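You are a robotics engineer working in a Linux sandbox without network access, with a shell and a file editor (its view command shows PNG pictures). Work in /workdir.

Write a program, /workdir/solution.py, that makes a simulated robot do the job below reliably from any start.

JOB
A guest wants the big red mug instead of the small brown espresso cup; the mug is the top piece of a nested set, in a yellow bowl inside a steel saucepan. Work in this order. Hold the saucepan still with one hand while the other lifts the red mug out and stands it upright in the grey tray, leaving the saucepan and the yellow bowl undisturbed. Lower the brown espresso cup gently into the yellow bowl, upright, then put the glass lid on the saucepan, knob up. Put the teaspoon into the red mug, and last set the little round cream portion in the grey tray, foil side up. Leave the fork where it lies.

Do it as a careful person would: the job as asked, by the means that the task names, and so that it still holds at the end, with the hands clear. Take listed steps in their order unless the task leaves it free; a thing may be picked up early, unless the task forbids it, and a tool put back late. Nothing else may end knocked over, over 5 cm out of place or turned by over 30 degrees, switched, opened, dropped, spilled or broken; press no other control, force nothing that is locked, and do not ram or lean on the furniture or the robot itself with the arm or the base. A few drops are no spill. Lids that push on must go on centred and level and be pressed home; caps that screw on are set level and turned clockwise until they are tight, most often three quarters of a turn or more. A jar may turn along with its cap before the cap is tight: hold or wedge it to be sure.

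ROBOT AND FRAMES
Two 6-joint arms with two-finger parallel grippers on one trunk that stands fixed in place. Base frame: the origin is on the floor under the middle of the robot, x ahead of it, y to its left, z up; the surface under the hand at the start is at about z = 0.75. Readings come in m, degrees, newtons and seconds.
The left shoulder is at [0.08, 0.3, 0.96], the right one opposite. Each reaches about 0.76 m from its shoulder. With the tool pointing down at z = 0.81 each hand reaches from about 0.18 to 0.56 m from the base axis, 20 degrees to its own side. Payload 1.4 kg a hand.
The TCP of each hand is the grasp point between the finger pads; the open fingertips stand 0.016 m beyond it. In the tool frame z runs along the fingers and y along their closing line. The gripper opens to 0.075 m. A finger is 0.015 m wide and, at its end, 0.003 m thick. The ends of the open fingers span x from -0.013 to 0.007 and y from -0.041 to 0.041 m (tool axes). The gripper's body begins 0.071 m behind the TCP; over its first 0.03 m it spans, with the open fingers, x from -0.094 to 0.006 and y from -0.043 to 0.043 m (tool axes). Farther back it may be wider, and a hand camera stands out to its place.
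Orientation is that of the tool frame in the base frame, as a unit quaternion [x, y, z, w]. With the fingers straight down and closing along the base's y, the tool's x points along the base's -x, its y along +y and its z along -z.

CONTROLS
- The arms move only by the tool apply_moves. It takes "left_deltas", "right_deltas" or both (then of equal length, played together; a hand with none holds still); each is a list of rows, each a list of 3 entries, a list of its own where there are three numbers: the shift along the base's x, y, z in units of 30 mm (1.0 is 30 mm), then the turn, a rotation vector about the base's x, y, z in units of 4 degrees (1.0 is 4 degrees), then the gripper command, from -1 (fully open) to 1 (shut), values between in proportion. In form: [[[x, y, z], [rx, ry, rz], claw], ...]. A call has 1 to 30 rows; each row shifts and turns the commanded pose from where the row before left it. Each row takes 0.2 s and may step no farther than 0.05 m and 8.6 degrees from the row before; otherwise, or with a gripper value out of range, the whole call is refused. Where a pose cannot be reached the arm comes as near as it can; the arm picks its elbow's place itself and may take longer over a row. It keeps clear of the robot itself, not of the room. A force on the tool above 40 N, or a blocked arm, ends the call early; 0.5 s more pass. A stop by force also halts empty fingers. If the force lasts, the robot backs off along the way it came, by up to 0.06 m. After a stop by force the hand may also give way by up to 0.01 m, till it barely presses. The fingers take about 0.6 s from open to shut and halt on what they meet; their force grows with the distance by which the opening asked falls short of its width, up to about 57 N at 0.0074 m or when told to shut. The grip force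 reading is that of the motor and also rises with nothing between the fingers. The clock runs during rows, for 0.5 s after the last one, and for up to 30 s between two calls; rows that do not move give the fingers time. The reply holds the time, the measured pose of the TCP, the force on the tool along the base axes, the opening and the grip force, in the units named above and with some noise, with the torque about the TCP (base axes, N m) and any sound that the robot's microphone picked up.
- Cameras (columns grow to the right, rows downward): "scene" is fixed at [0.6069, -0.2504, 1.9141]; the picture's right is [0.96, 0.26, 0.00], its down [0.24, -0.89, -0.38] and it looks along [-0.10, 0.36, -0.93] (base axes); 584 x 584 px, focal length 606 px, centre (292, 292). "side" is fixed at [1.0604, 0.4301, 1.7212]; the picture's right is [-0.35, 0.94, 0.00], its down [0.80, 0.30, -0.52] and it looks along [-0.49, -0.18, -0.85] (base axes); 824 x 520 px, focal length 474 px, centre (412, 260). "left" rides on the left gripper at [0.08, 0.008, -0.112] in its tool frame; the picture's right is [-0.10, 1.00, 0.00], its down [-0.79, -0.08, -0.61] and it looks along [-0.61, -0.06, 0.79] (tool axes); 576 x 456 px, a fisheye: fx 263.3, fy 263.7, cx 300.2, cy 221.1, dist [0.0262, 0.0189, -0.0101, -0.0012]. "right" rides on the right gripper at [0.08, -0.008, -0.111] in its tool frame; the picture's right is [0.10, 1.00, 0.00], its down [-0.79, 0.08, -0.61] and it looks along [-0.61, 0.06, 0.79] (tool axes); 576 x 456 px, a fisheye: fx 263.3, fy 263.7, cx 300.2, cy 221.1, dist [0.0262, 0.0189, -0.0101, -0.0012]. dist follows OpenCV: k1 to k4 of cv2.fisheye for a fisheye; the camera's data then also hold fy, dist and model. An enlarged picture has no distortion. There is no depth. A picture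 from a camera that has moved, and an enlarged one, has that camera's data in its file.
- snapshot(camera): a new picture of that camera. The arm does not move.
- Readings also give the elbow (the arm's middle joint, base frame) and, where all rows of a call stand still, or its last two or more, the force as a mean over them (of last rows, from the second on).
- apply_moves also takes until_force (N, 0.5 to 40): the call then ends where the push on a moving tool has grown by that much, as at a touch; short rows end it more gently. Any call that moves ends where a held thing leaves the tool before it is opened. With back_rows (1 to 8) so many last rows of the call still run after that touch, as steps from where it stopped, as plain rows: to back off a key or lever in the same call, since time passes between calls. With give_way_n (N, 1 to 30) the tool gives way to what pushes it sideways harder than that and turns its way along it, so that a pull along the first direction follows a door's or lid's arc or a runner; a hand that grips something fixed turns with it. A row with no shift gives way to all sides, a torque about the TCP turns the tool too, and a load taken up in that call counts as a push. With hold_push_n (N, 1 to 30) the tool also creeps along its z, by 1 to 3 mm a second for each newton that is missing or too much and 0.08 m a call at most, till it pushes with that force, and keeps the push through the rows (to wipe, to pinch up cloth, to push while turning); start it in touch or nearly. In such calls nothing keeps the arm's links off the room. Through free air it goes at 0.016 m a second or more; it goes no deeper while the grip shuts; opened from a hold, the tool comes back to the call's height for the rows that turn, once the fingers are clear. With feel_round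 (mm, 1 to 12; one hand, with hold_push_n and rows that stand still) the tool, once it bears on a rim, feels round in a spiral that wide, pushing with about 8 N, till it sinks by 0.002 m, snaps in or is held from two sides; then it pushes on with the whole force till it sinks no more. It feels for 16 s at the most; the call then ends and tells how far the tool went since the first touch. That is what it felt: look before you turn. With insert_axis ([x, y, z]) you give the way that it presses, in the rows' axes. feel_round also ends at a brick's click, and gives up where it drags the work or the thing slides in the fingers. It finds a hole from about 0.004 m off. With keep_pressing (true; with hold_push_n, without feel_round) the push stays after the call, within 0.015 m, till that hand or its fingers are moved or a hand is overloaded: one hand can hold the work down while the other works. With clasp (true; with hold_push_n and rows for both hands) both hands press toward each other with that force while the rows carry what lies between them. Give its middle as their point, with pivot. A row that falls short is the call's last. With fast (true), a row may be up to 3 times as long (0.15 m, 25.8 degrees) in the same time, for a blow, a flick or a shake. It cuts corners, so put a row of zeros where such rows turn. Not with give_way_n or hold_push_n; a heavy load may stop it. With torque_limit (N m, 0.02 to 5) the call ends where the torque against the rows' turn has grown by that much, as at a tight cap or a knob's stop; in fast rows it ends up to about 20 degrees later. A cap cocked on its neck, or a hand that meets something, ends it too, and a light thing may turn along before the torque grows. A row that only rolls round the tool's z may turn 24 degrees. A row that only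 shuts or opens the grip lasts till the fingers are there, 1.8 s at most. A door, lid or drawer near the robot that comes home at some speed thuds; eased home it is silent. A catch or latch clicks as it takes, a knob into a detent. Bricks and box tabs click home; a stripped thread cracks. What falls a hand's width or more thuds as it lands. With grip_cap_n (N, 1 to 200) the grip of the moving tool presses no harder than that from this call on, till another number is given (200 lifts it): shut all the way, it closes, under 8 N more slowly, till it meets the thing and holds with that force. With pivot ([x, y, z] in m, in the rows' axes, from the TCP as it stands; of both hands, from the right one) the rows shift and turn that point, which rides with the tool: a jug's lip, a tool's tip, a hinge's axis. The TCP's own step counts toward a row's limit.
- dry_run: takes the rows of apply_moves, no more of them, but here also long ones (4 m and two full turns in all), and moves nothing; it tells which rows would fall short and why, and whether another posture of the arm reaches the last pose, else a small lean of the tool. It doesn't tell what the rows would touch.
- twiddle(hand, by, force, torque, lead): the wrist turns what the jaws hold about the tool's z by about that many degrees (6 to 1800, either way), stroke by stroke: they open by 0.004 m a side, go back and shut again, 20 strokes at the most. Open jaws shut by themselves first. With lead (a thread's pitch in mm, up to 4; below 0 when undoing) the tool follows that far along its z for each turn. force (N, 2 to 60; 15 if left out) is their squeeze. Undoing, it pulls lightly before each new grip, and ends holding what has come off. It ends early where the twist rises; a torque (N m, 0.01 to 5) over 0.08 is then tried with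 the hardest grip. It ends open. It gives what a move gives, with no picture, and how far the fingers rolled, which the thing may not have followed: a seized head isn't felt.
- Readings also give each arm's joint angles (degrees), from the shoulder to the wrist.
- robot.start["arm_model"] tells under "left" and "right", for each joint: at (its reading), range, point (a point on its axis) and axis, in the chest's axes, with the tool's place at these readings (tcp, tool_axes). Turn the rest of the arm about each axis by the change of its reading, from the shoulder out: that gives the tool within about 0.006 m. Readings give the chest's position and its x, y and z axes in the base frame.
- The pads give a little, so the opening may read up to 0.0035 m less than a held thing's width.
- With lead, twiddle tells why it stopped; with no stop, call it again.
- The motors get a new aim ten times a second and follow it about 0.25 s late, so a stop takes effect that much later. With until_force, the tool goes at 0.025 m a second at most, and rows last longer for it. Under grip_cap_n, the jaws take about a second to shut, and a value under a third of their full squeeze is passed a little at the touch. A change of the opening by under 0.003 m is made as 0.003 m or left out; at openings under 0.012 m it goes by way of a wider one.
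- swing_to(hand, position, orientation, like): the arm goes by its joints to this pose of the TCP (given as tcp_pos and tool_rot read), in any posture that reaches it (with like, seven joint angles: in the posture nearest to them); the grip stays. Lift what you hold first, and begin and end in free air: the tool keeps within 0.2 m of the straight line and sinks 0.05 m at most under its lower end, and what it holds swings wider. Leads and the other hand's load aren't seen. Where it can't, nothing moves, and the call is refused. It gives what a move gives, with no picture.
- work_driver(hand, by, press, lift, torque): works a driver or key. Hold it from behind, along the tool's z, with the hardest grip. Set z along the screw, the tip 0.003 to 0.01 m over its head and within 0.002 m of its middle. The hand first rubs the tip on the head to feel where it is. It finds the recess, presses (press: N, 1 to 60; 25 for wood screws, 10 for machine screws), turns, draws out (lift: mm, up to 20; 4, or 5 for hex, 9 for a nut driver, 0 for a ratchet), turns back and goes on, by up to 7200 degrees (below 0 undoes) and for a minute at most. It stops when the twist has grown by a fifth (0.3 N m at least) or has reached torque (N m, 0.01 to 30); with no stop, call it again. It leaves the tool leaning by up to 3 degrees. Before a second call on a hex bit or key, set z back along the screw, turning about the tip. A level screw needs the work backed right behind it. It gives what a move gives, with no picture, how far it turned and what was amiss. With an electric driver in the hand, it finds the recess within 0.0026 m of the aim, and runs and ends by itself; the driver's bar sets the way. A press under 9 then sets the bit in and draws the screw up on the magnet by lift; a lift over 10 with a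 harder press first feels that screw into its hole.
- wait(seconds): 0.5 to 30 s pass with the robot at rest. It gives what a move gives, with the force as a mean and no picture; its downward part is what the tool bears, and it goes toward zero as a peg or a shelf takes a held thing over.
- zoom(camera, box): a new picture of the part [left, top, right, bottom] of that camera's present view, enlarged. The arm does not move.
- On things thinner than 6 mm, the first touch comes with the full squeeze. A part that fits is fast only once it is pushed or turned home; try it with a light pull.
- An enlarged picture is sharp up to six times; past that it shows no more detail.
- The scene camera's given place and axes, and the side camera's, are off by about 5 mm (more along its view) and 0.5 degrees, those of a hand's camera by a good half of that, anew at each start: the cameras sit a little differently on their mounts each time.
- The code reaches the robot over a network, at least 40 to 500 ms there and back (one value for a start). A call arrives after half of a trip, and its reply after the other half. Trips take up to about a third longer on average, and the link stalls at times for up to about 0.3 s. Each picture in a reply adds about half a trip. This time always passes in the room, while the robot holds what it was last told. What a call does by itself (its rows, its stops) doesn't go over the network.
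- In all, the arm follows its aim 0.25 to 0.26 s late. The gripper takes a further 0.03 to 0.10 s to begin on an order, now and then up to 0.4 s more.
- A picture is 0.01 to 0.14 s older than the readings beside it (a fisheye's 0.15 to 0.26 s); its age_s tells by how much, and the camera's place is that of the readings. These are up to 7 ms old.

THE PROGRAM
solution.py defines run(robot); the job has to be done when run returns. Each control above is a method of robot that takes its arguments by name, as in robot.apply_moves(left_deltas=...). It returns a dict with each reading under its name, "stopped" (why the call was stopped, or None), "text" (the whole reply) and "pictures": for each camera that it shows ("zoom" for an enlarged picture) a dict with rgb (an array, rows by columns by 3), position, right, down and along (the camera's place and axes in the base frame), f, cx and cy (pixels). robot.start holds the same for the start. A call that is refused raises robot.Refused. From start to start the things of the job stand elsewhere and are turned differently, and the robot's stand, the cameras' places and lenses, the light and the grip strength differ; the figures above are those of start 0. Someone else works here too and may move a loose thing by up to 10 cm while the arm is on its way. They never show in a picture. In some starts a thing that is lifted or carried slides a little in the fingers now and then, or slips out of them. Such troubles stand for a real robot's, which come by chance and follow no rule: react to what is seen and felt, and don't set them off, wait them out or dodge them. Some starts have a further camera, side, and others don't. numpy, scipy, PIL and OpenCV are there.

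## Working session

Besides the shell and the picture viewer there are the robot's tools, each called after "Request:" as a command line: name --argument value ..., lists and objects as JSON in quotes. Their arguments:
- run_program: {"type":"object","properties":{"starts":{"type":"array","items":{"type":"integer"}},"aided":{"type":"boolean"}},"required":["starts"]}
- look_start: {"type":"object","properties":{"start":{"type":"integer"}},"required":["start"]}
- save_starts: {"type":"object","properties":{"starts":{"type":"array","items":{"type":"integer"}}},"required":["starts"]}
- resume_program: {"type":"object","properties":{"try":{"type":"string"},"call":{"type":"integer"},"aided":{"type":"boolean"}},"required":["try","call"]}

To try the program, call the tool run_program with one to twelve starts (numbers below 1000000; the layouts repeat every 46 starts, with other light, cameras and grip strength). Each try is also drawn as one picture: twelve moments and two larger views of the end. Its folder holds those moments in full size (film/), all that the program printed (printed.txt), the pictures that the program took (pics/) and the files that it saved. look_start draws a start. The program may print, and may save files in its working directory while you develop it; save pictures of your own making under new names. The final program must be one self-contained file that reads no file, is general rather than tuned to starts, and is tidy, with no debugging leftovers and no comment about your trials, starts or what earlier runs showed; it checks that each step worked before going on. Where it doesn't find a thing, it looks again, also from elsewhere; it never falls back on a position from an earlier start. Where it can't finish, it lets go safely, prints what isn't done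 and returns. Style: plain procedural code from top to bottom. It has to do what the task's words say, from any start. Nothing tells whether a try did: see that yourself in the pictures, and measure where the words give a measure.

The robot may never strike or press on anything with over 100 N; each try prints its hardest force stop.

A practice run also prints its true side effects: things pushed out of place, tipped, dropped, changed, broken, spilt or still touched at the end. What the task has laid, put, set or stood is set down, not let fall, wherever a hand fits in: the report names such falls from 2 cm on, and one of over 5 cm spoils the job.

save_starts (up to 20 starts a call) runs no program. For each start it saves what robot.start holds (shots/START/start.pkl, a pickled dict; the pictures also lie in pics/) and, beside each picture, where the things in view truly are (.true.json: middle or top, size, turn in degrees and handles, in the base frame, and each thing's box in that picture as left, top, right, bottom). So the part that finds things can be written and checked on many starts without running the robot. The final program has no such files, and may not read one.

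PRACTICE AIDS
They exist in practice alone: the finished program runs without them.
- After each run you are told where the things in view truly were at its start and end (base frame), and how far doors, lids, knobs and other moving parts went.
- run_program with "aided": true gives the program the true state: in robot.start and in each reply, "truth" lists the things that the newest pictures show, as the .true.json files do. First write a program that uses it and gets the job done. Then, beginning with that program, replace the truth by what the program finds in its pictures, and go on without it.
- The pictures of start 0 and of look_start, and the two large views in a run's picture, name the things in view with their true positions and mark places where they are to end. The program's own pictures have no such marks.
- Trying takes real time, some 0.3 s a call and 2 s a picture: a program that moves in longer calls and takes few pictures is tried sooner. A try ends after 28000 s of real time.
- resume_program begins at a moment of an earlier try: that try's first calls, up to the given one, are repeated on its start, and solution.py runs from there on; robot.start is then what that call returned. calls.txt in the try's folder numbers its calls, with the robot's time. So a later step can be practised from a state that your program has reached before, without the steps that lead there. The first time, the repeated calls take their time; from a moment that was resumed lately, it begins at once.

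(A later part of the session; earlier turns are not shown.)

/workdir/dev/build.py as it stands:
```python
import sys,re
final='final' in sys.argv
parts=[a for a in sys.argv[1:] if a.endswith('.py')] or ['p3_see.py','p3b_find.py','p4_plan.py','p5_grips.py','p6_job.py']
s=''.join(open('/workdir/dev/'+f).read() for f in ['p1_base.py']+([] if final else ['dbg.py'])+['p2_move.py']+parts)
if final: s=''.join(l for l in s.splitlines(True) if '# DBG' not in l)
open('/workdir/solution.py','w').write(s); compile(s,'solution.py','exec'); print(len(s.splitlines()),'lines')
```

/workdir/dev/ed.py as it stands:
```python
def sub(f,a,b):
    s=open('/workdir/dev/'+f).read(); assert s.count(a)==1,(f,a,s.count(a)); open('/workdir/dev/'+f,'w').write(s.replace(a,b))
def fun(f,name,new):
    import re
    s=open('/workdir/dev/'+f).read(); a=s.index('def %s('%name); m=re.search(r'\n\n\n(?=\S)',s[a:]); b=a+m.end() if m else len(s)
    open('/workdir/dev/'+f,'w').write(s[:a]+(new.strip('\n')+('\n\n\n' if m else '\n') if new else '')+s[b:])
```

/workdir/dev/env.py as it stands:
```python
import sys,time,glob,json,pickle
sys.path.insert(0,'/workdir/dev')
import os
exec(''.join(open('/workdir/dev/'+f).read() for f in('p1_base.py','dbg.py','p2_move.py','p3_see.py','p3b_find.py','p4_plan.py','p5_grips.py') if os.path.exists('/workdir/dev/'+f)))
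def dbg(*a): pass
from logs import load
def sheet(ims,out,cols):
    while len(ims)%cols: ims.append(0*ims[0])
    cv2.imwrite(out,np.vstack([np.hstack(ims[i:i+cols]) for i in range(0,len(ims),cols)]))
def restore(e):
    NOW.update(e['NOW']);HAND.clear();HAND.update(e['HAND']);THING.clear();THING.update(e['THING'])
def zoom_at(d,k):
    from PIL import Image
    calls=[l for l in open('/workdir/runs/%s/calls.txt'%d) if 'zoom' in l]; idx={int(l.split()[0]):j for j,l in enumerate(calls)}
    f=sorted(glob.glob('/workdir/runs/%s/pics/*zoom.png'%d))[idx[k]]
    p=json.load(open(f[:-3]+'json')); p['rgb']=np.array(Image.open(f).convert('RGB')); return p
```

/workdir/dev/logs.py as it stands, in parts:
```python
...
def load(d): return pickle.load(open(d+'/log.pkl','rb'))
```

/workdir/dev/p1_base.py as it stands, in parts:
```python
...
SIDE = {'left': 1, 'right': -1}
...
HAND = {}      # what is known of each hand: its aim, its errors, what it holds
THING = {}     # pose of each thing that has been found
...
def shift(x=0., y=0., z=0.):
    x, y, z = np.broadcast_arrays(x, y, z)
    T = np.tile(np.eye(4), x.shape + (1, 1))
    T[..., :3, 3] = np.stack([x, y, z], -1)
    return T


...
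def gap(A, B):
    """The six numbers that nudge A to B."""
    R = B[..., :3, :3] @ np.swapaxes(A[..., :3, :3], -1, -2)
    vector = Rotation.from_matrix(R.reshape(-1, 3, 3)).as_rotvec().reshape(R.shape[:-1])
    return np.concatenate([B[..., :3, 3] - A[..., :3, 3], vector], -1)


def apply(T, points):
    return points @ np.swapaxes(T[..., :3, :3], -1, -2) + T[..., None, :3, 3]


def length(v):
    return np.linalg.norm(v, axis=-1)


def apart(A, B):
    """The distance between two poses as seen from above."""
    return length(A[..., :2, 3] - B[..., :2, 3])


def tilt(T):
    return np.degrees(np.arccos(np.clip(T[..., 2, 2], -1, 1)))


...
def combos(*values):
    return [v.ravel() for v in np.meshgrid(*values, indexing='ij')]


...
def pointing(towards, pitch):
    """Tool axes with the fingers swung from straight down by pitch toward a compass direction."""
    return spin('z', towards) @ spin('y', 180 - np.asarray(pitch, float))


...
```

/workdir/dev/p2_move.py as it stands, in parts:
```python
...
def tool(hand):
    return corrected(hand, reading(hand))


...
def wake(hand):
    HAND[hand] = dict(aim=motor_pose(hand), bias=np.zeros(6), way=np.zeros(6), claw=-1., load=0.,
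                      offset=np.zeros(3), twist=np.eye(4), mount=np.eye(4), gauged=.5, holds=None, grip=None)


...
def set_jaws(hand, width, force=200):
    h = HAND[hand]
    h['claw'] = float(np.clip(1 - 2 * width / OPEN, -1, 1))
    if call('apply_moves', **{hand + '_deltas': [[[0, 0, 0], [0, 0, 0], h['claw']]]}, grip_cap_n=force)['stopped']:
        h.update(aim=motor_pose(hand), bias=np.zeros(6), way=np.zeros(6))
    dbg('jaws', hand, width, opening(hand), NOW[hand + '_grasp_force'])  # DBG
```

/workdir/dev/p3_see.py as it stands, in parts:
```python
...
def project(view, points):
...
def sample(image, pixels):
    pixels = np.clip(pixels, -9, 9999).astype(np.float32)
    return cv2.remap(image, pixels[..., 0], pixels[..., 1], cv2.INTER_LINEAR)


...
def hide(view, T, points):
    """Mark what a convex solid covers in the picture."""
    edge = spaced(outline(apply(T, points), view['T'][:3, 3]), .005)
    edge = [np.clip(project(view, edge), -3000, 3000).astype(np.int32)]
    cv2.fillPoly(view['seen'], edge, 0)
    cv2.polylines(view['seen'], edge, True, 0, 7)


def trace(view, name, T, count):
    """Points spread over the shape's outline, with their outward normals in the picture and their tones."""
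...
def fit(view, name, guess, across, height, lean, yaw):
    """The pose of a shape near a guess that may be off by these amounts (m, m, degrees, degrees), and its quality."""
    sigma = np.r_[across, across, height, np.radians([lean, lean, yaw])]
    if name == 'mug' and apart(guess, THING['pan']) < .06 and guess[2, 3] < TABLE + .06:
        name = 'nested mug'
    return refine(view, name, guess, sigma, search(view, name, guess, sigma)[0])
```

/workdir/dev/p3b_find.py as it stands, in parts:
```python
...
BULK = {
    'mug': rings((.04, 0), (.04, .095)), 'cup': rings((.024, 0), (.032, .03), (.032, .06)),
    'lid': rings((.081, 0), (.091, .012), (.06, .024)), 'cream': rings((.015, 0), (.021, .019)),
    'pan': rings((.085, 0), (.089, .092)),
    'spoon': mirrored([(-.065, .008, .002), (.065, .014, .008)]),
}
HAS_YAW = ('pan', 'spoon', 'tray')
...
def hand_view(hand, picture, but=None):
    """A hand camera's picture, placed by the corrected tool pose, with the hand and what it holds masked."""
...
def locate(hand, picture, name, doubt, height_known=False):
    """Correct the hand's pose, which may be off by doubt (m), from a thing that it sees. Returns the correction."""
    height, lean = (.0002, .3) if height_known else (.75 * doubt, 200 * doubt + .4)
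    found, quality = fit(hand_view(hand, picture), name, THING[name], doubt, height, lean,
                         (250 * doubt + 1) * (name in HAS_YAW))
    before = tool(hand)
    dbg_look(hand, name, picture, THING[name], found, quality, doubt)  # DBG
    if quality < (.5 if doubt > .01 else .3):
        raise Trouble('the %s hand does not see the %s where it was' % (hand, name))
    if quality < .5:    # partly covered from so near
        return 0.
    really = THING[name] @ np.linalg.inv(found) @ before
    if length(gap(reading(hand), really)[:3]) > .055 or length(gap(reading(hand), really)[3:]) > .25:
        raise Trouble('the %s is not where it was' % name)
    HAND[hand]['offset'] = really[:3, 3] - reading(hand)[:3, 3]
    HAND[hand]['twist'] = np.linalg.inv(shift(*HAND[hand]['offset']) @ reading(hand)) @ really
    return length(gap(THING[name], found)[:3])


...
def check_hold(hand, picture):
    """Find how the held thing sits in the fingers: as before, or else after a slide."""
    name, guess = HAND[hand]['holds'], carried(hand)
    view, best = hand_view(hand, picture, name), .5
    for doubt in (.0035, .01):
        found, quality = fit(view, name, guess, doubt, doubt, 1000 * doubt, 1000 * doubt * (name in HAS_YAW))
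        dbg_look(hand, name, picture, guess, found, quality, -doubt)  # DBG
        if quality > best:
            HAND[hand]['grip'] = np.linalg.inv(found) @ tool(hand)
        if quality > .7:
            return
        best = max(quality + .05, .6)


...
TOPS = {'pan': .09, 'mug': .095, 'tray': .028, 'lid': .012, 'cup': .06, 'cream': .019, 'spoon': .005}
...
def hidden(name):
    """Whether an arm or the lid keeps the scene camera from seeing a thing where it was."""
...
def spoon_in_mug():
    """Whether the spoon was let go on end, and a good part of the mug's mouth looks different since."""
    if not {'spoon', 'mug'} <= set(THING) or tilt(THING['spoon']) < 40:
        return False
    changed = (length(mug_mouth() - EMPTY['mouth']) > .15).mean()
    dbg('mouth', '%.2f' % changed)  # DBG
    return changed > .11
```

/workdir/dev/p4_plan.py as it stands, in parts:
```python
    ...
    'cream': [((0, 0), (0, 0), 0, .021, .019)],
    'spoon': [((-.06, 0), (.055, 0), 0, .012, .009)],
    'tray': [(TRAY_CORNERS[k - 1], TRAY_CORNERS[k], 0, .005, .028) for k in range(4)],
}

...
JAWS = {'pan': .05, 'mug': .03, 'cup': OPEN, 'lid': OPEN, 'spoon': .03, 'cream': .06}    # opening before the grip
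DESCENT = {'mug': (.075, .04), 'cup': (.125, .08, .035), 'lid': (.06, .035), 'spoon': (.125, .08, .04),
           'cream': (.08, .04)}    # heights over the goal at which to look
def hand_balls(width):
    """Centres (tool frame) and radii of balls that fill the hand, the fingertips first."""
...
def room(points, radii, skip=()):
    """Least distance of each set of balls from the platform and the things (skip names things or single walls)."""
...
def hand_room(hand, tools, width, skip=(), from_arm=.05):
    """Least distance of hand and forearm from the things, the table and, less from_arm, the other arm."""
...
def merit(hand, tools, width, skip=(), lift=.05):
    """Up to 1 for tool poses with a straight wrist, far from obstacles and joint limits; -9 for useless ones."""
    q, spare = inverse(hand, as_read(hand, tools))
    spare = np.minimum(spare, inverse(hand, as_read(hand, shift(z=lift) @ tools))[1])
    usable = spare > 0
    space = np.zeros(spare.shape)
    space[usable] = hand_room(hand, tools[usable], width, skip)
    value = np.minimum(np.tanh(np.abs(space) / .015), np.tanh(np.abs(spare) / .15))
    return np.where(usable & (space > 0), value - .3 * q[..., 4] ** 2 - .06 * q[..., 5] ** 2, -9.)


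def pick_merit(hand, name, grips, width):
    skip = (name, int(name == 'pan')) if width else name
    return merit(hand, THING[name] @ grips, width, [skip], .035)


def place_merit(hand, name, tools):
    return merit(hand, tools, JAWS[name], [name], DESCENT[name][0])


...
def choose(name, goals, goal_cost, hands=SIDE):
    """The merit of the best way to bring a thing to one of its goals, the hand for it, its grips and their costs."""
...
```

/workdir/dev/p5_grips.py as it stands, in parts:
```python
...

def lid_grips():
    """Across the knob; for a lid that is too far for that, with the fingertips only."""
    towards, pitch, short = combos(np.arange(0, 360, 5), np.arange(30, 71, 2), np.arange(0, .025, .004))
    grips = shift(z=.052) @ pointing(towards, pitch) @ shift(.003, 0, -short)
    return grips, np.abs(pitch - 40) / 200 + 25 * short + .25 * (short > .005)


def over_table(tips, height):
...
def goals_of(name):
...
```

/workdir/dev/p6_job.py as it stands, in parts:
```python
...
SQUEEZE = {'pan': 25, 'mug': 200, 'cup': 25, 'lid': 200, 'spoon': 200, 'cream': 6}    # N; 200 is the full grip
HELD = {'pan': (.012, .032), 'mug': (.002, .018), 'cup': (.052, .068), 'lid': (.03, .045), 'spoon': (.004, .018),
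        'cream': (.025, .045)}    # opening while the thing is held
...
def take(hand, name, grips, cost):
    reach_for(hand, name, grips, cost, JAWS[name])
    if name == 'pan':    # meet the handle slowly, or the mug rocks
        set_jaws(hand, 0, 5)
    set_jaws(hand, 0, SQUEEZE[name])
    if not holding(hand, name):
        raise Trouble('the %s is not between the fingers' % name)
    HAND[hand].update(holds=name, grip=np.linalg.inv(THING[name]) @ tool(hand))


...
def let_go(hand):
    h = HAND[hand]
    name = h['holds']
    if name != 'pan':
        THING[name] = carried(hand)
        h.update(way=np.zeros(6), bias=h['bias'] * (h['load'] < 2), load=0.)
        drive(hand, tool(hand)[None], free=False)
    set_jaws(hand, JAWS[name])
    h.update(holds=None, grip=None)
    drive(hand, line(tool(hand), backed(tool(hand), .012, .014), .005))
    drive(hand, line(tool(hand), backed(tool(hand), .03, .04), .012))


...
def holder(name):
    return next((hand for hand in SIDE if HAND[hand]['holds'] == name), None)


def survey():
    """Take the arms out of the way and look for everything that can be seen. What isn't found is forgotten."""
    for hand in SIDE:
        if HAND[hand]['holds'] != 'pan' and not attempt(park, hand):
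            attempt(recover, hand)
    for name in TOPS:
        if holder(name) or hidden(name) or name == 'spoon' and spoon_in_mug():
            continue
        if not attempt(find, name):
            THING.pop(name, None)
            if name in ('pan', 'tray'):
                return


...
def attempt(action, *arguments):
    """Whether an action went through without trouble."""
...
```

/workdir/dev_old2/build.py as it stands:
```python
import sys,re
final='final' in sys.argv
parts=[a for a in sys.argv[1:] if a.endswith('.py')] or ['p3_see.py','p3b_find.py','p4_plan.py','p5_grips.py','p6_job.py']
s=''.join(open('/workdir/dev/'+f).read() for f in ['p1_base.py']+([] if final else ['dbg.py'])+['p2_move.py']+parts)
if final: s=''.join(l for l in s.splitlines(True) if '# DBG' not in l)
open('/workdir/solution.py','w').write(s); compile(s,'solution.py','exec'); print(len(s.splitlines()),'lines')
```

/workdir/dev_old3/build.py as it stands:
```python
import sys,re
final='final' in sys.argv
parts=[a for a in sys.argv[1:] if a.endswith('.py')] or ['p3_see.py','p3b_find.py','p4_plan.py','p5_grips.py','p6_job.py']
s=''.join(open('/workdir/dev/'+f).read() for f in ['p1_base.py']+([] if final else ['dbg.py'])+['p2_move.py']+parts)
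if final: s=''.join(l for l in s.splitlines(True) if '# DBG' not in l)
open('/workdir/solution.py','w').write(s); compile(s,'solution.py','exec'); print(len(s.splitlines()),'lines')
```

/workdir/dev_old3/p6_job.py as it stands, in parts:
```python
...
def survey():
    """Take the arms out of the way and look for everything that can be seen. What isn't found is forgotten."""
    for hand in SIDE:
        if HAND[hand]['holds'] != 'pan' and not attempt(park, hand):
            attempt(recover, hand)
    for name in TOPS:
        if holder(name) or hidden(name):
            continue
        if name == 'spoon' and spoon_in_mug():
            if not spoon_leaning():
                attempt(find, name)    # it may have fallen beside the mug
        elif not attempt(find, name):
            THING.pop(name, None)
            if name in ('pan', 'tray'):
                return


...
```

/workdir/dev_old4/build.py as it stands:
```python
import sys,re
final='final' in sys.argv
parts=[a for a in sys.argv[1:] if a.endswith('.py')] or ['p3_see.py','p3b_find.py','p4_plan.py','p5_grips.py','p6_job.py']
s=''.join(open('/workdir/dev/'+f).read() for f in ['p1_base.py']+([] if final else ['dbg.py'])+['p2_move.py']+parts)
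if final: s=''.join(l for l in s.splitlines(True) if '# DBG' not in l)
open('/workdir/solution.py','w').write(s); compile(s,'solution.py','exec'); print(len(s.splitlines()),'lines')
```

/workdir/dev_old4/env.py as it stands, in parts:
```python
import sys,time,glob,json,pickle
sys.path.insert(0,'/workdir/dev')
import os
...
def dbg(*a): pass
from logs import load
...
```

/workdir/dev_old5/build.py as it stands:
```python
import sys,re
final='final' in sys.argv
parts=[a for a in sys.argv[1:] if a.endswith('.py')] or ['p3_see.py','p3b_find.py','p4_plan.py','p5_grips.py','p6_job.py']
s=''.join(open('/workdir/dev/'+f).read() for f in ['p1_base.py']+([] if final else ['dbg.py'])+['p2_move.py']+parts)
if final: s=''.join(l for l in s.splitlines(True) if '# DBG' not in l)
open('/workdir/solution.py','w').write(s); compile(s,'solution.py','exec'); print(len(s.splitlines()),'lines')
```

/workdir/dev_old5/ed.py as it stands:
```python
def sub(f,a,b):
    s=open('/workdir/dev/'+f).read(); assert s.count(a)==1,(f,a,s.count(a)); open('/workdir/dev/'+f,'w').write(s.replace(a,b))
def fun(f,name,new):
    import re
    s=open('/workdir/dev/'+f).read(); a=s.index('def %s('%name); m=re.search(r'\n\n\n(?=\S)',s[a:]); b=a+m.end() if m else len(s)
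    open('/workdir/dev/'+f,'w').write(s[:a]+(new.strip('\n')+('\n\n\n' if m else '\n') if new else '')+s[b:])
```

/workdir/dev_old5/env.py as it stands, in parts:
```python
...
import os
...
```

```bash
cd /workdir; cat > /tmp/t14.py <<'E'
exec(open('/workdir/dev/env.py').read()); exec(open('/workdir/dev/p6_job.py').read())
import re
for d in sorted(glob.glob('/workdir/runs/02[467]_*')):
    try: L=load(d)
    except Exception: continue
    E=[e for e in L if e['kind']=='look']
    e=E[-1]; T=e['truth']; i=np.linalg.inv(T['tray'])
    txt=open(d+'/dbg.txt').read()
    p=re.findall(r'put cream value (\S+).*?\] (\[.*\])',txt)
    H=[x for x in E if x['name']=='tray' and x['pic'] is not None and x['HAND'][x['hand']]['holds']=='cream']
    if not H: print(d[-11:],'-');continue
    x=H[-1]; restore(x); h=x['hand']; G=tool(h)
    print(d[-11:],'mug',np.round((i@T['mug'])[:2,3]*1e3),'cream',np.round((i@T['cream'])[:2,3]*1e3),'d %.0f'%(apart(T['mug'],T['cream'])*1e3),p[-1][0],h[0],'pitch %.0f'%(180-tilt(G)),'q',[round(float(y['quality']),2) for y in H],'spoon',np.round((T['spoon'][:3,3]-T['mug'][:3,3])*1e3), 'tray moved %.1f'%(apart(T['tray'],H[0]['truth']['tray'])*1e3))
E
python3 /tmp/t14.py; python3 - <<'E'
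import json,glob
f=sorted(glob.glob('/workdir/shots/*/pics/*scene.true.json'))[0]
print(open(f).read()[:2500])
E
```

```text
/024_start1 mug [  4. -20.] cream [-68.  31.] d 89 0.16 r pitch 23 q [0.74, 0.63] spoon [16. -7. 58.] tray moved 2.0
024_start10 mug [16. -9.] cream [-29.  60.] d 82 0.33 r pitch 29 q [0.86, 0.84] spoon [ 17. -15.  62.] tray moved 0.0
024_start22 mug [34. 21.] cream [-26. -38.] d 84 0.70 r pitch 32 q [0.89, 0.8] spoon [  2. -18.  61.] tray moved 0.0
024_start28 mug [-6. -6.] cream [-58. -68.] d 81 -0.33 r pitch 51 q [0.75, 0.77] spoon [20.  6. 61.] tray moved 0.0
/024_start3 mug [23. 19.] cream [-28. -40.] d 78 0.50 r pitch 31 q [0.86, 0.73] spoon [  9. -12.  58.] tray moved 0.0
024_start33 -
024_start36 mug [-31. -18.] cream [29. 33.] d 78 0.28 r pitch 13 q [0.76, 0.65] spoon [ 10. -13.  60.] tray moved 0.0
/024_start4 mug [-24. -22.] cream [28. 36.] d 78 0.26 r pitch 13 q [0.66, 0.59] spoon [ 11. -18.  61.] tray moved 0.0
026_start11 mug [9. 0.] cream [-31.  70.] d 81 -0.01 r pitch 3 q [0.84, 0.6] spoon [ -1. -22.  62.] tray moved 1.0
026_start12 -
026_start13 mug [ 1. 24.] cream [  3. -79.] d 103 0.18 r pitch 18 q [0.65, 0.59] spoon [  8. -11.  59.] tray moved 0.0
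026_start14 mug [-18.   8.] cream [ 58. -67.] d 107 -0.02 r pitch 8 q [0.83, 0.71] spoon [ 11. -15.  60.] tray moved 0.0
026_start15 mug [25. 26.] cream [-28. -44.] d 87 0.45 r pitch 31 q [0.77, 0.71] spoon [10. -7. 58.] tray moved 0.0
026_start16 mug [19. -8.] cream [-29.  63.] d 86 0.24 r pitch 47 q [0.79, 0.8] spoon [  9. -20.  62.] tray moved 0.0
026_start18 mug [-29. -18.] cream [29. 79.] d 113 0.21 r pitch 26 q [0.51, 0.38] spoon [  9. -10.  58.] tray moved 0.0
026_start21 -
026_start52 mug [24. 26.] cream [-22. -37.] d 78 0.38 r pitch 30 q [0.87, 0.76] spoon [  8. -10.  59.] tray moved 0.0
026_start53 mug [ 22. -12.] cream [-65.  65.] d 117 -0.02 r pitch 13 q [0.77, 0.8] spoon [ 17. -13.  60.] tray moved 1.0
026_start71 mug [ -2. -11.] cream [-3. 63.] d 74 0.26 r pitch 31 q [0.76, 0.7] spoon [ 14. -15.  60.] tray moved 0.0
/026_start9 mug [-20.   9.] cream [ 59. -66.] d 109 -0.04 r pitch 10 q [0.83, 0.7] spoon [ 10. -11.  59.] tray moved 0.0
027_start23 mug [-23. -26.] cream [30. 70.] d 110 0.22 r pitch 7 q [0.7, 0.68] spoon [ 10. -14.  61.] tray moved 0.0
027_start24 mug [24. 28.] cream [-27. -36.] d 82 0.50 r pitch 32 q [0.83, 0.77] spoon [ 2. -4. 53.] tray moved 0.0
027_start27 mug [ 19. -14.] cream [-55.  34.] d 89 -0.17 r pitch 11 q [0.83, 0.72] spoon [  8. -13.  57.] tray moved 0.0
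027_start29 mug [23. -8.] cream [-28. -69.] d 80 -0.06 r pitch 3 q [0.65, 0.61] spoon [  6. -16.  58.] tray moved 0.0
027_start30 mug [ 9. 20.] cream [-27. -71.] d 98 0.08 r pitch 7 q [0.64, 0.61] spoon [10. -9. 59.] tray moved 0.0
027_start31 mug [-20.   2.] cream [ 27. -70.] d 87 0.17 r pitch 30 q [0.87, 0.84] spoon [ 12. -10.  58.] tray moved 4.5
027_start32 mug [19. -2.] cream [-69.   0.] d 88 0.15 r pitch 24 q [0.51, 0.38] spoon [ 15. -11.  60.] tray moved 0.0
027_start34 -
027_start35 mug [21.  4.] cream [-57. -71.] d 108 -0.23 r pitch 7 q [0.78, 0.76] spoon [ 7. -9. 59.] tray moved 0.0
027_start37 mug [-23.   6.] cream [ 56. -66.] d 107 -0.07 r pitch 8 q [0.79, 0.72] spoon [ 17. -14.  61.] tray moved 0.0
027_start38 mug [-26.  -9.] cream [ 62. -29.] d 90 0.00 r pitch 15 q [0.6, 0.54, 0.49, 0.6, 0.55] spoon [-2. -6. 53.] tray moved 2.2
027_start39 mug [-13.  35.] cream [ 31. -66.] d 110 0.34 r pitch 23 q [0.88, 0.76] spoon [  7. -13.  58.] tray moved 0.0
{"time_s": 0.0, "things": [{"name": "saucepan", "centre": [0.467, 0.13, 0.799], "size": [0.344, 0.178, 0.097], "yaw": 180.0, "tilt": 0, "foot_top_z": [0.75, 0.847], "handles": [[0.357, 0.13, 0.835]], "box": [185, 270, 363, 369]}, {"name": "red mug", "centre": [0.526, 0.13, 0.823], "size": [0.117, 0.078, 0.095], "yaw": -180.0, "tilt": 7, "foot_top_z": [0.768, 0.877], "handles": [[0.475, 0.13, 0.823]], "box": [274, 286, 334, 342]}, {"name": "spoon tray", "centre": [0.478, -0.097, 0.764], "size": [0.204, 0.225, 0.028], "yaw": -98.0, "tilt": 0, "foot_top_z": [0.75, 0.778], "box": [169, 356, 322, 504]}, {"name": "yellow bowl", "centre": [0.544, 0.13, 0.785], "size": [0.14, 0.136, 0.061], "yaw": -180.0, "tilt": 12, "foot_top_z": [0.741, 0.83], "box": [274, 284, 346, 352]}, {"name": "espresso cup", "centre": [0.487, 0.373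, 0.78], "size": [0.088, 0.062, 0.06], "yaw": 75.0, "tilt": 0, "foot_top_z": [0.75, 0.81], "box": [302, 194, 328, 232]}, {"name": "saucepan lid", "centre": [0.793, 0.309, 0.779], "size": [0.18, 0.18, 0.058], "yaw": 56.0, "tilt": 0, "foot_top_z": [0.75, 0.808], "handles": [[0.793, 0.309, 0.802]], "box": [406, 239, 493, 319]}, {"name": "teaspoon", "centre": [0.237, 0.425, 0.755], "size": [0.129, 0.027, 0.009], "yaw": -89.0, "tilt": 0, "foot_top_z": [0.75, 0.759], "box": [200, 150, 223, 197]}, {"name": "cream portion", "centre": [0.263, -0.12, 0.759], "size": [0.042, 0.04, 0.019], "yaw": -172.0, "tilt": 0, "foot_top_z": [0.75, 0.769], "box": [124, 398, 146, 420]}, {"name": "fork", "centre": [0.75, -0.15, 0.756], "size": [0.19, 0.024, 0.012], "yaw": -180.0, "tilt": 0, "foot_top_z": [0.75, 0.762], "box": [331, 476, 434, 515]}]}
```

```bash
cd /workdir; cat > /tmp/e1.py <<'E'
exec(open('/workdir/dev/ed.py').read())
fun('p5_grips.py','lid_grips','''
def lid_grips():
    """Across the knob; for a lid that is too far for that, with the fingertips only."""
    towards, pitch, short = combos(np.arange(0, 360, 5), np.arange(30, 71, 2), [0, .006, .012, .018, .021])
    grips = shift(z=.052 + short / 4.5) @ pointing(towards, pitch) @ shift(.003, 0, -short)
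    return grips, np.abs(pitch - 40) / 200 + 25 * short + .25 * (short > 0) + (short > .02)
''')
sub('p4_plan.py','''    value = np.minimum(np.tanh(np.abs(space) / .015), np.tanh(np.abs(spare) / .15))
''','''    value = np.minimum(np.tanh(np.abs(space) / .015), np.tanh(np.abs(spare) / .15)) - 30 * np.maximum(0, .05 - spare)
''')
sub('p3_see.py','''        if quality > .7:
            return
''','''        if quality > (.7 if name in ('mug', 'cup') else .5):
            return
''')
E
python3 /tmp/e1.py; grep -h "jaws left 0 0.03\|jaws left 0 0.04" runs/02[2467]*/dbg.txt | awk '{print $6}' | sort | uniq -c | tr '\n' ' '
cat > /tmp/t15.py <<'E'
exec(open('/workdir/dev/env.py').read()); exec(open('/workdir/dev/p6_job.py').read())
from multiprocessing import Pool
def job(d):
    out=[]
    for e in load(d):
        if e['kind']!='look' or e['pic'] is None or e['doubt']<=0: continue
        restore(e); hand,name,doubt=e['hand'],e['name'],e['doubt']
        if doubt==.008 : continue
        view=hand_view(hand,e['pic']); s0=view['seen'].copy()
        held=[HAND[h]['holds'] for h in SIDE]
        for other in set(BULK)&set(THING)-set(held):
            if TOPS[other]>TOPS[name]: hide(view,THING[other],BULK[other])
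        pts=trace(view,name,e['found'],100)[0]; px=project(view,apply(e['found'],pts))[None]
        if (sample(s0,px)!=sample(view['seen'],px)).sum()==0: continue
        f,q=fit(view,name,THING[name],doubt,.75*doubt,200*doubt+.4,(250*doubt+1)*(name in HAS_YAW))
        g=gap(e['found'],f)
        out.append('%s %s/%s d%d q %.2f>%.2f d %.1f %.1f'%(d[-11:],held[hand=='right'],name,doubt*1e3,e['quality'],q,length(g[:3])*1e3,np.degrees(length(g[3:]))))
    return out
with Pool(4) as p:
    for o in p.map(job,sorted(glob.glob('/workdir/runs/027_*'))): print('\n'.join(o))
E
python3 /tmp/t15.py
```

```text
      1 0.0385       1 0.0393       1 0.0394       2 0.0395       5 0.0396       7 0.0397       9 0.0398       3 0.0399       6 0.04       4 0.0401       2 0.0403 027_start23 None/pan d14 q 0.85>0.92 d 2.3 0.4
027_start23 None/pan d4 q 0.87>0.91 d 1.9 0.7
027_start23 None/pan d4 q 0.74>0.79 d 2.5 0.6
027_start23 None/pan d4 q 0.67>0.72 d 1.1 1.0
027_start23 cream/tray d14 q 0.70>0.91 d 2.2 1.4
027_start23 cream/tray d5 q 0.68>0.94 d 0.1 0.1
027_start24 None/pan d14 q 0.81>0.91 d 0.7 0.4
027_start24 None/pan d4 q 0.80>0.81 d 1.8 0.9
027_start24 None/pan d4 q 0.67>0.78 d 2.3 0.6
027_start24 None/pan d4 q 0.63>0.64 d 1.8 1.3
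027_start24 cream/tray d5 q 0.77>0.83 d 0.1 0.1
027_start27 None/pan d14 q 0.86>0.92 d 2.4 0.5
027_start27 None/pan d4 q 0.91>0.90 d 0.3 0.1
027_start27 None/pan d4 q 0.84>0.81 d 0.3 0.1
027_start27 None/pan d4 q 0.83>0.81 d 0.9 0.3
027_start27 None/cup d4 q 0.85>0.88 d 0.2 0.2
027_start27 None/cup d4 q 0.92>0.90 d 0.6 0.5
027_start27 cream/tray d5 q 0.72>0.78 d 0.1 0.0
027_start29 None/pan d14 q 0.86>0.93 d 1.9 0.5
027_start29 None/pan d4 q 0.91>0.92 d 0.4 0.1
027_start29 None/pan d4 q 0.86>0.83 d 0.4 0.1
027_start29 None/pan d4 q 0.81>0.77 d 1.9 0.5
027_start29 cream/tray d14 q 0.65>0.82 d 10.6 6.0
027_start29 cream/tray d5 q 0.61>0.96 d 2.9 0.2
027_start30 None/pan d14 q 0.82>0.89 d 1.5 0.3
027_start30 None/pan d4 q 0.79>0.81 d 2.5 0.7
027_start30 None/pan d4 q 0.76>0.80 d 1.4 0.5
027_start30 None/pan d4 q 0.68>0.78 d 1.2 0.5
027_start30 None/cup d14 q 0.71>0.71 d 0.8 0.7
027_start30 None/cup d4 q 0.77>0.88 d 0.6 0.4
027_start30 None/cup d4 q 0.83>0.95 d 0.9 0.7
027_start30 None/cup d4 q 0.91>0.90 d 1.2 0.5
027_start30 cream/tray d14 q 0.64>0.83 d 10.2 5.0
027_start30 cream/tray d5 q 0.61>0.92 d 2.4 1.2
027_start31 None/pan d14 q 0.85>0.91 d 0.6 0.3
027_start31 None/pan d4 q 0.91>0.91 d 0.2 0.1
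027_start31 None/pan d4 q 0.87>0.88 d 3.4 0.9
027_start31 None/pan d4 q 0.80>0.80 d 0.4 0.0
027_start31 None/cup d14 q 0.65>0.54 d 11.9 5.2
027_start31 None/cup d4 q 0.81>0.88 d 1.2 1.0
027_start31 None/cup d4 q 0.88>0.93 d 1.0 0.9
027_start31 None/cup d4 q 0.91>0.07 d 2.0 0.5
027_start31 cream/tray d14 q 0.87>0.90 d 0.2 0.1
027_start31 cream/tray d5 q 0.84>0.89 d 0.1 0.0
027_start32 None/pan d14 q 0.90>0.91 d 1.9 0.5
027_start32 None/pan d4 q 0.90>0.90 d 0.4 0.2
027_start32 None/pan d4 q 0.84>0.86 d 0.3 0.1
027_start32 None/pan d4 q 0.72>0.72 d 0.6 0.2
027_start32 cream/tray d5 q 0.38>0.41 d 0.0 0.0
027_start34 None/pan d14 q 0.84>0.88 d 1.2 0.3
027_start34 None/pan d4 q 0.86>0.91 d 1.3 0.7
027_start34 None/pan d4 q 0.73>0.80 d 1.8 0.5
027_start34 None/pan d4 q 0.64>0.67 d 2.6 0.5
027_start35 None/pan d14 q 0.93>0.91 d 2.7 0.7
027_start35 None/pan d4 q 0.90>0.88 d 0.7 0.4
027_start35 None/pan d4 q 0.83>0.85 d 0.2 0.1
027_start35 None/pan d4 q 0.82>0.84 d 0.1 0.1
027_start35 cup/pan d5 q 0.85>0.84 d 0.1 0.1
027_start35 cream/tray d14 q 0.78>0.97 d 0.3 0.4
027_start35 cream/tray d5 q 0.76>0.90 d 0.1 0.0
027_start37 None/pan d14 q 0.90>0.85 d 8.2 2.7
027_start37 None/pan d4 q 0.93>0.92 d 0.3 0.2
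027_start37 None/pan d4 q 0.89>0.91 d 1.1 0.4
027_start37 None/pan d4 q 0.83>0.84 d 1.1 0.1
027_start37 cream/tray d14 q 0.79>0.99 d 0.9 0.7
027_start37 cream/tray d5 q 0.72>0.84 d 0.4 0.4
027_start38 None/pan d14 q 0.85>0.91 d 1.8 0.3
027_start38 None/pan d4 q 0.86>0.90 d 2.1 1.1
027_start38 None/pan d4 q 0.72>0.68 d 2.6 0.6
027_start38 None/pan d4 q 0.72>0.76 d 2.2 0.9
027_start38 cream/tray d14 q 0.60>0.78 d 0.1 0.1
027_start38 cream/tray d5 q 0.54>0.88 d 0.7 0.6
027_start38 cream/tray d14 q 0.49>0.51 d 0.1 0.1
027_start38 cream/tray d14 q 0.60>0.66 d 0.3 0.3
027_start38 cream/tray d5 q 0.55>0.54 d 0.1 0.0
027_start39 None/pan d14 q 0.82>0.88 d 1.3 0.3
027_start39 None/pan d4 q 0.83>0.82 d 1.9 0.8
027_start39 None/pan d4 q 0.71>0.78 d 1.5 0.5
027_start39 None/pan d4 q 0.65>0.70 d 1.8 1.3
027_start39 cream/tray d5 q 0.76>0.81 d 0.0 0.0Traceback (most recent call last):
  File "/tmp/e1.py", line 12, in <module>
    sub('p3_see.py','''        if quality > .7:
    ~~~^^^^^^^^^^^^^^^^^^^^^^^^^^^^^^^^^^^^^^^^
                return
                ^^^^^^
    ''','''        if quality > (.7 if name in ('mug', 'cup') else .5):
    ^^^^^^^^^^^^^^^^^^^^^^^^^^^^^^^^^^^^^^^^^^^^^^^^^^^^^^^^^^^^^^^^^^^
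                return
                ^^^^^^
    ''')
    ^^^^
  File "<string>", line 2, in sub
AssertionError: ('p3_see.py', '        if quality > .7:\n            return\n', 0)
```

```bash
cd /workdir; grep -n "^def check_hold\|^def locate" dev/*.py; cat > /tmp/e2.py <<'E'
exec(open('/workdir/dev/ed.py').read())
sub('p3b_find.py','''        if quality > .7:
            return
''','''        if quality > (.7 if name in ('mug', 'cup') else .5):
            return
''')
sub('p3b_find.py','''    found, quality = fit(hand_view(hand, picture), name, THING[name], doubt, height, lean,
                         (250 * doubt + 1) * (name in HAS_YAW))
''','''    view = hand_view(hand, picture)
    if name == 'tray' and HAND[hand]['holds'] != 'mug':
        hide(view, THING['mug'], BULK['mug'])
    found, quality = fit(view, name, THING[name], doubt, height, lean, (250 * doubt + 1) * (name in HAS_YAW))
''')
sub('p4_plan.py','''    'spoon': [((-.06, 0), (.055, 0), 0, .012, .009)],
''','''    'spoon': [((-.06, 0), (.055, 0), 0, .012, .009)],
    'leaning spoon': [((0, 0), (0, 0), 0, .05, .12)],    # its handle may stick out of the mug on any side
''')
sub('p6_job.py','''        if holder(name) or hidden(name) or name == 'spoon' and spoon_in_mug():
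            continue
        if not attempt(find, name):
            THING.pop(name, None)
            if name in ('pan', 'tray'):
                return
''','''        if holder(name) or hidden(name):
            continue
        if name == 'spoon' and spoon_in_mug():
            THING['leaning spoon'] = THING['mug']
        elif not attempt(find, name):
            THING.pop(name, None)
            if name in ('pan', 'tray'):
                return
''')
sub('p6_job.py','''    for name in TOPS:
        if holder(name) or hidden''','''    THING.pop('leaning spoon', None)
    for name in TOPS:
        if holder(name) or hidden''')
sub('p6_job.py',"'lid': (.03, .045)","'lid': (.036, .045)")
sub('p6_job.py','''    set_jaws(hand, 0, SQUEEZE[name])
''','''    by_the_tips = name == 'lid' and apart(tool(hand), THING['lid']) > .007    # shutting fully could squirt the knob away
    set_jaws(hand, .033 if by_the_tips else 0, SQUEEZE[name])
''')
E
python3 /tmp/e2.py; cat > /tmp/t16.py <<'E'
exec(open('/workdir/dev/env.py').read()); exec(open('/workdir/dev/p6_job.py').read())
for d in sorted(glob.glob('/workdir/runs/02[467]_*')):
    L=[e for e in load(d) if e['kind']=='look']
    E=[e for e in L if e['name']=='cream' and e['pic'] is not None and e['doubt']>0]
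    if not E: continue
    e=E[0]; restore(e)
    for h in SIDE: wake(h)
    o=''
    for sw in (0,1):
        if sw: THING['leaning spoon']=THING['mug']
        G=goals_of('cream'); v,hand,grips,cost=choose('cream',*G)
        g=grips[(pick_merit(hand,'cream',grips,JAWS['cream'])-cost).argmax()]
        val=place_merit(hand,'cream',G[0]@g)-G[1]; goal=G[0][val.argmax()]
        c,r=hand_balls(JAWS['cream'])
        THING['leaning spoon']=THING['mug']
        sp=room(apply(goal@g,c),r,[n for n in THING if n!='leaning spoon'])
        o+=' | %s v %.2f put %.2f n %d d %.0f room %.0f sweep %.0f'%(hand[0],v,val.max(),len(G[0]),apart(goal,THING['mug'])*1e3,hand_room(hand,goal@g,.06,['cream','leaning spoon'])*1e3,sp*1e3)
        THING.pop('leaning spoon')
    print(d[-11:],o)
E
python3 /tmp/t16.py
```

```text
dev/p3b_find.py:63:def locate(hand, picture, name, doubt, height_known=False):
dev/p3b_find.py:95:def check_hold(hand, picture):
/024_start1  | r v 0.81 put -0.07 n 144 d 106 room 5 sweep 1 | r v 0.78 put -0.11 n 48 d 106 room 4 sweep 6
024_start10  | r v 1.01 put 0.03 n 216 d 105 room 7 sweep -2 | r v 0.73 put -0.13 n 96 d 105 room 5 sweep 4
024_start22  | r v 1.36 put 0.58 n 240 d 82 room 26 sweep 8 | r v 1.00 put 0.01 n 240 d 127 room 7 sweep 19
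024_start28  | r v -0.19 put -0.42 n 144 d 83 room 1 sweep -7 | r v -0.48 put -0.59 n 72 d 83 room 1 sweep 18
/024_start3  | r v 1.17 put 0.18 n 216 d 102 room 15 sweep -6 | r v 1.00 put 0.01 n 176 d 119 room 7 sweep 10
024_start36  | r v 1.02 put 0.28 n 240 d 103 room 15 sweep 1 | r v 0.80 put 0.06 n 216 d 122 room 7 sweep 14
/024_start4  | r v 0.88 put 0.16 n 216 d 76 room 16 sweep 6 | r v 0.56 put 0.04 n 176 d 121 room 7 sweep 12
026_start11  | r v 0.63 put 0.00 n 168 d 78 room 11 sweep -4 | r v 0.16 put -0.58 n 56 d 98 room 0 sweep 11
026_start13  | r v 1.05 put 0.25 n 192 d 93 room 16 sweep -3 | r v 0.92 put -0.00 n 144 d 110 room 6 sweep 6
026_start14  | r v 1.03 put 0.05 n 232 d 105 room 7 sweep -2 | r v 0.74 put -0.16 n 96 d 105 room 5 sweep 4
026_start15  | r v 1.22 put 0.47 n 216 d 79 room 24 sweep 5 | r v 0.99 put 0.02 n 192 d 123 room 7 sweep 14
026_start16  | r v -0.20 put 0.11 n 232 d 90 room 10 sweep 14 | r v -0.20 put 0.11 n 120 d 90 room 10 sweep 14
026_start18  | r v 1.09 put 0.25 n 192 d 103 room 13 sweep -7 | r v 0.93 put -0.01 n 168 d 122 room 5 sweep 11
026_start52  | r v 0.52 put 0.40 n 216 d 78 room 22 sweep 2 | r v 0.15 put 0.03 n 176 d 93 room 16 sweep 13
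026_start53  | r v 1.02 put 0.08 n 232 d 94 room 9 sweep -13 | r v 0.93 put -0.05 n 168 d 113 room 5 sweep 8
026_start71  | r v 1.05 put 0.26 n 168 d 76 room 16 sweep 2 | r v 0.72 put 0.03 n 112 d 82 room 10 sweep 10
/026_start9  | r v 1.03 put 0.03 n 240 d 107 room 7 sweep -0 | r v 0.83 put -0.10 n 96 d 107 room 6 sweep 4
027_start23  | r v 1.23 put 0.25 n 216 d 105 room 15 sweep -6 | r v 1.03 put 0.05 n 176 d 122 room 7 sweep 13
027_start24  | r v 1.29 put 0.51 n 208 d 81 room 23 sweep 3 | r v 1.00 put 0.01 n 176 d 109 room 12 sweep 9
027_start27  | r v 0.41 put -0.21 n 224 d 87 room 6 sweep 10 | r v 0.41 put -0.21 n 96 d 87 room 6 sweep 10
027_start29  | r v 0.89 put 0.08 n 240 d 79 room 10 sweep -4 | r v 0.68 put -0.17 n 120 d 107 room 4 sweep 4
027_start30  | r v 1.10 put 0.11 n 176 d 95 room 11 sweep -5 | r v 0.82 put -0.12 n 144 d 109 room 4 sweep 4
027_start31  | r v 0.75 put 0.19 n 224 d 87 room 13 sweep -13 | r v 0.45 put -0.13 n 128 d 106 room 4 sweep 4
027_start32  | r v 1.03 put 0.19 n 192 d 76 room 17 sweep -6 | r v 0.75 put -0.14 n 144 d 102 room 4 sweep 4
027_start35  | r v 0.88 put -0.01 n 192 d 106 room 7 sweep -0 | r v 0.68 put -0.10 n 80 d 106 room 5 sweep 7
027_start37  | r v 0.98 put 0.03 n 176 d 107 room 7 sweep -2 | r v 0.79 put -0.17 n 88 d 107 room 4 sweep 3
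027_start38  | r v 0.98 put 0.08 n 216 d 83 room 10 sweep -11 | r v 0.73 put -0.08 n 144 d 107 room 5 sweep 8
027_start39  | r v 1.18 put 0.40 n 200 d 107 room 17 sweep -1 | r v 1.04 put 0.08 n 128 d 122 room 7 sweep 14
```

```bash
cd /workdir; grep -h "jaws right 0 0.0[34]" runs/02[467]*/dbg.txt | awk '{print $6}' | sort | uniq -c | tr '\n' ' '; cat > /tmp/e3.py <<'E'
exec(open('/workdir/dev/ed.py').read())
sub('p4_plan.py','''DESCENT = {''','''RELEASE = {**JAWS, 'cream': .05}    # opening after it
DESCENT = {''')
sub('p4_plan.py',"return merit(hand, tools, JAWS[name], [name], DESCENT[name][0])","return merit(hand, tools, RELEASE[name], [name], DESCENT[name][0])")
sub('p6_job.py','''    set_jaws(hand, JAWS[name])
    h.update(holds=None''','''    set_jaws(hand, RELEASE[name])
    h.update(holds=None''')
E
python3 /tmp/e3.py; sed -i 's/goal@g,.06,/goal@g,.05,/; s/hand_balls(JAWS/hand_balls(RELEASE/; s/for sw in (0,1)/for sw in (1,)/' /tmp/t16.py; python3 /tmp/t16.py
```

```text
      1 0.0389       5 0.039       2 0.0391       1 0.0393       1 0.0394       1 0.0395       1 0.0396       1 0.0397       1 0.0398       4 0.0399       2 0.04       1 0.0401       4 0.0403       1 0.0405       1 0.0406       1 0.041 /024_start1  | r v 0.83 put -0.05 n 48 d 106 room 5 sweep 8
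024_start10  | r v 0.99 put 0.06 n 96 d 105 room 9 sweep 7
024_start22  | r v 1.06 put 0.13 n 240 d 127 room 9 sweep 25
024_start28  | r v -0.25 put -0.47 n 72 d 83 room 2 sweep 4
/024_start3  | r v 1.08 put 0.09 n 176 d 119 room 8 sweep 20
024_start36  | r v 0.90 put 0.13 n 216 d 122 room 8 sweep 18
/024_start4  | r v 0.69 put 0.11 n 176 d 121 room 8 sweep 21
026_start11  | r v 0.40 put -0.28 n 56 d 98 room 4 sweep 11
026_start13  | r v 1.03 put 0.11 n 144 d 110 room 8 sweep 11
026_start14  | r v 1.01 put 0.06 n 96 d 105 room 9 sweep 7
026_start15  | r v 1.07 put 0.09 n 192 d 123 room 8 sweep 21
026_start16  | r v -0.20 put 0.11 n 120 d 90 room 10 sweep 14
026_start18  | r v 1.03 put 0.09 n 168 d 122 room 7 sweep 11
026_start52  | r v 0.18 put 0.05 n 176 d 122 room 8 sweep 15
026_start53  | r v 1.08 put 0.10 n 168 d 113 room 8 sweep 12
026_start71  | r v 0.69 put -0.00 n 112 d 82 room 10 sweep 9
/026_start9  | r v 1.09 put 0.16 n 96 d 107 room 9 sweep 9
027_start23  | r v 1.10 put 0.11 n 176 d 122 room 8 sweep 20
027_start24  | r v 1.09 put 0.10 n 176 d 109 room 12 sweep 11
027_start27  | r v 0.42 put -0.19 n 96 d 90 room 5 sweep 9
027_start29  | r v 0.94 put 0.09 n 120 d 107 room 8 sweep 8
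027_start30  | r v 1.07 put 0.12 n 144 d 109 room 8 sweep 9
027_start31  | r v 0.61 put 0.02 n 128 d 106 room 8 sweep 8
027_start32  | r v 0.81 put -0.14 n 144 d 102 room 8 sweep 4
027_start35  | r v 0.91 put 0.01 n 80 d 106 room 8 sweep 7
027_start37  | r v 1.05 put 0.10 n 88 d 107 room 8 sweep 8
027_start38  | r v 0.94 put 0.02 n 144 d 107 room 8 sweep 8
027_start39  | r v 1.10 put 0.14 n 128 d 122 room 8 sweep 12
```

```bash
cd /workdir; python3 dev/build.py; python3 -m pyflakes solution.py 2>/dev/null | head
```

```text
1518 lines
```

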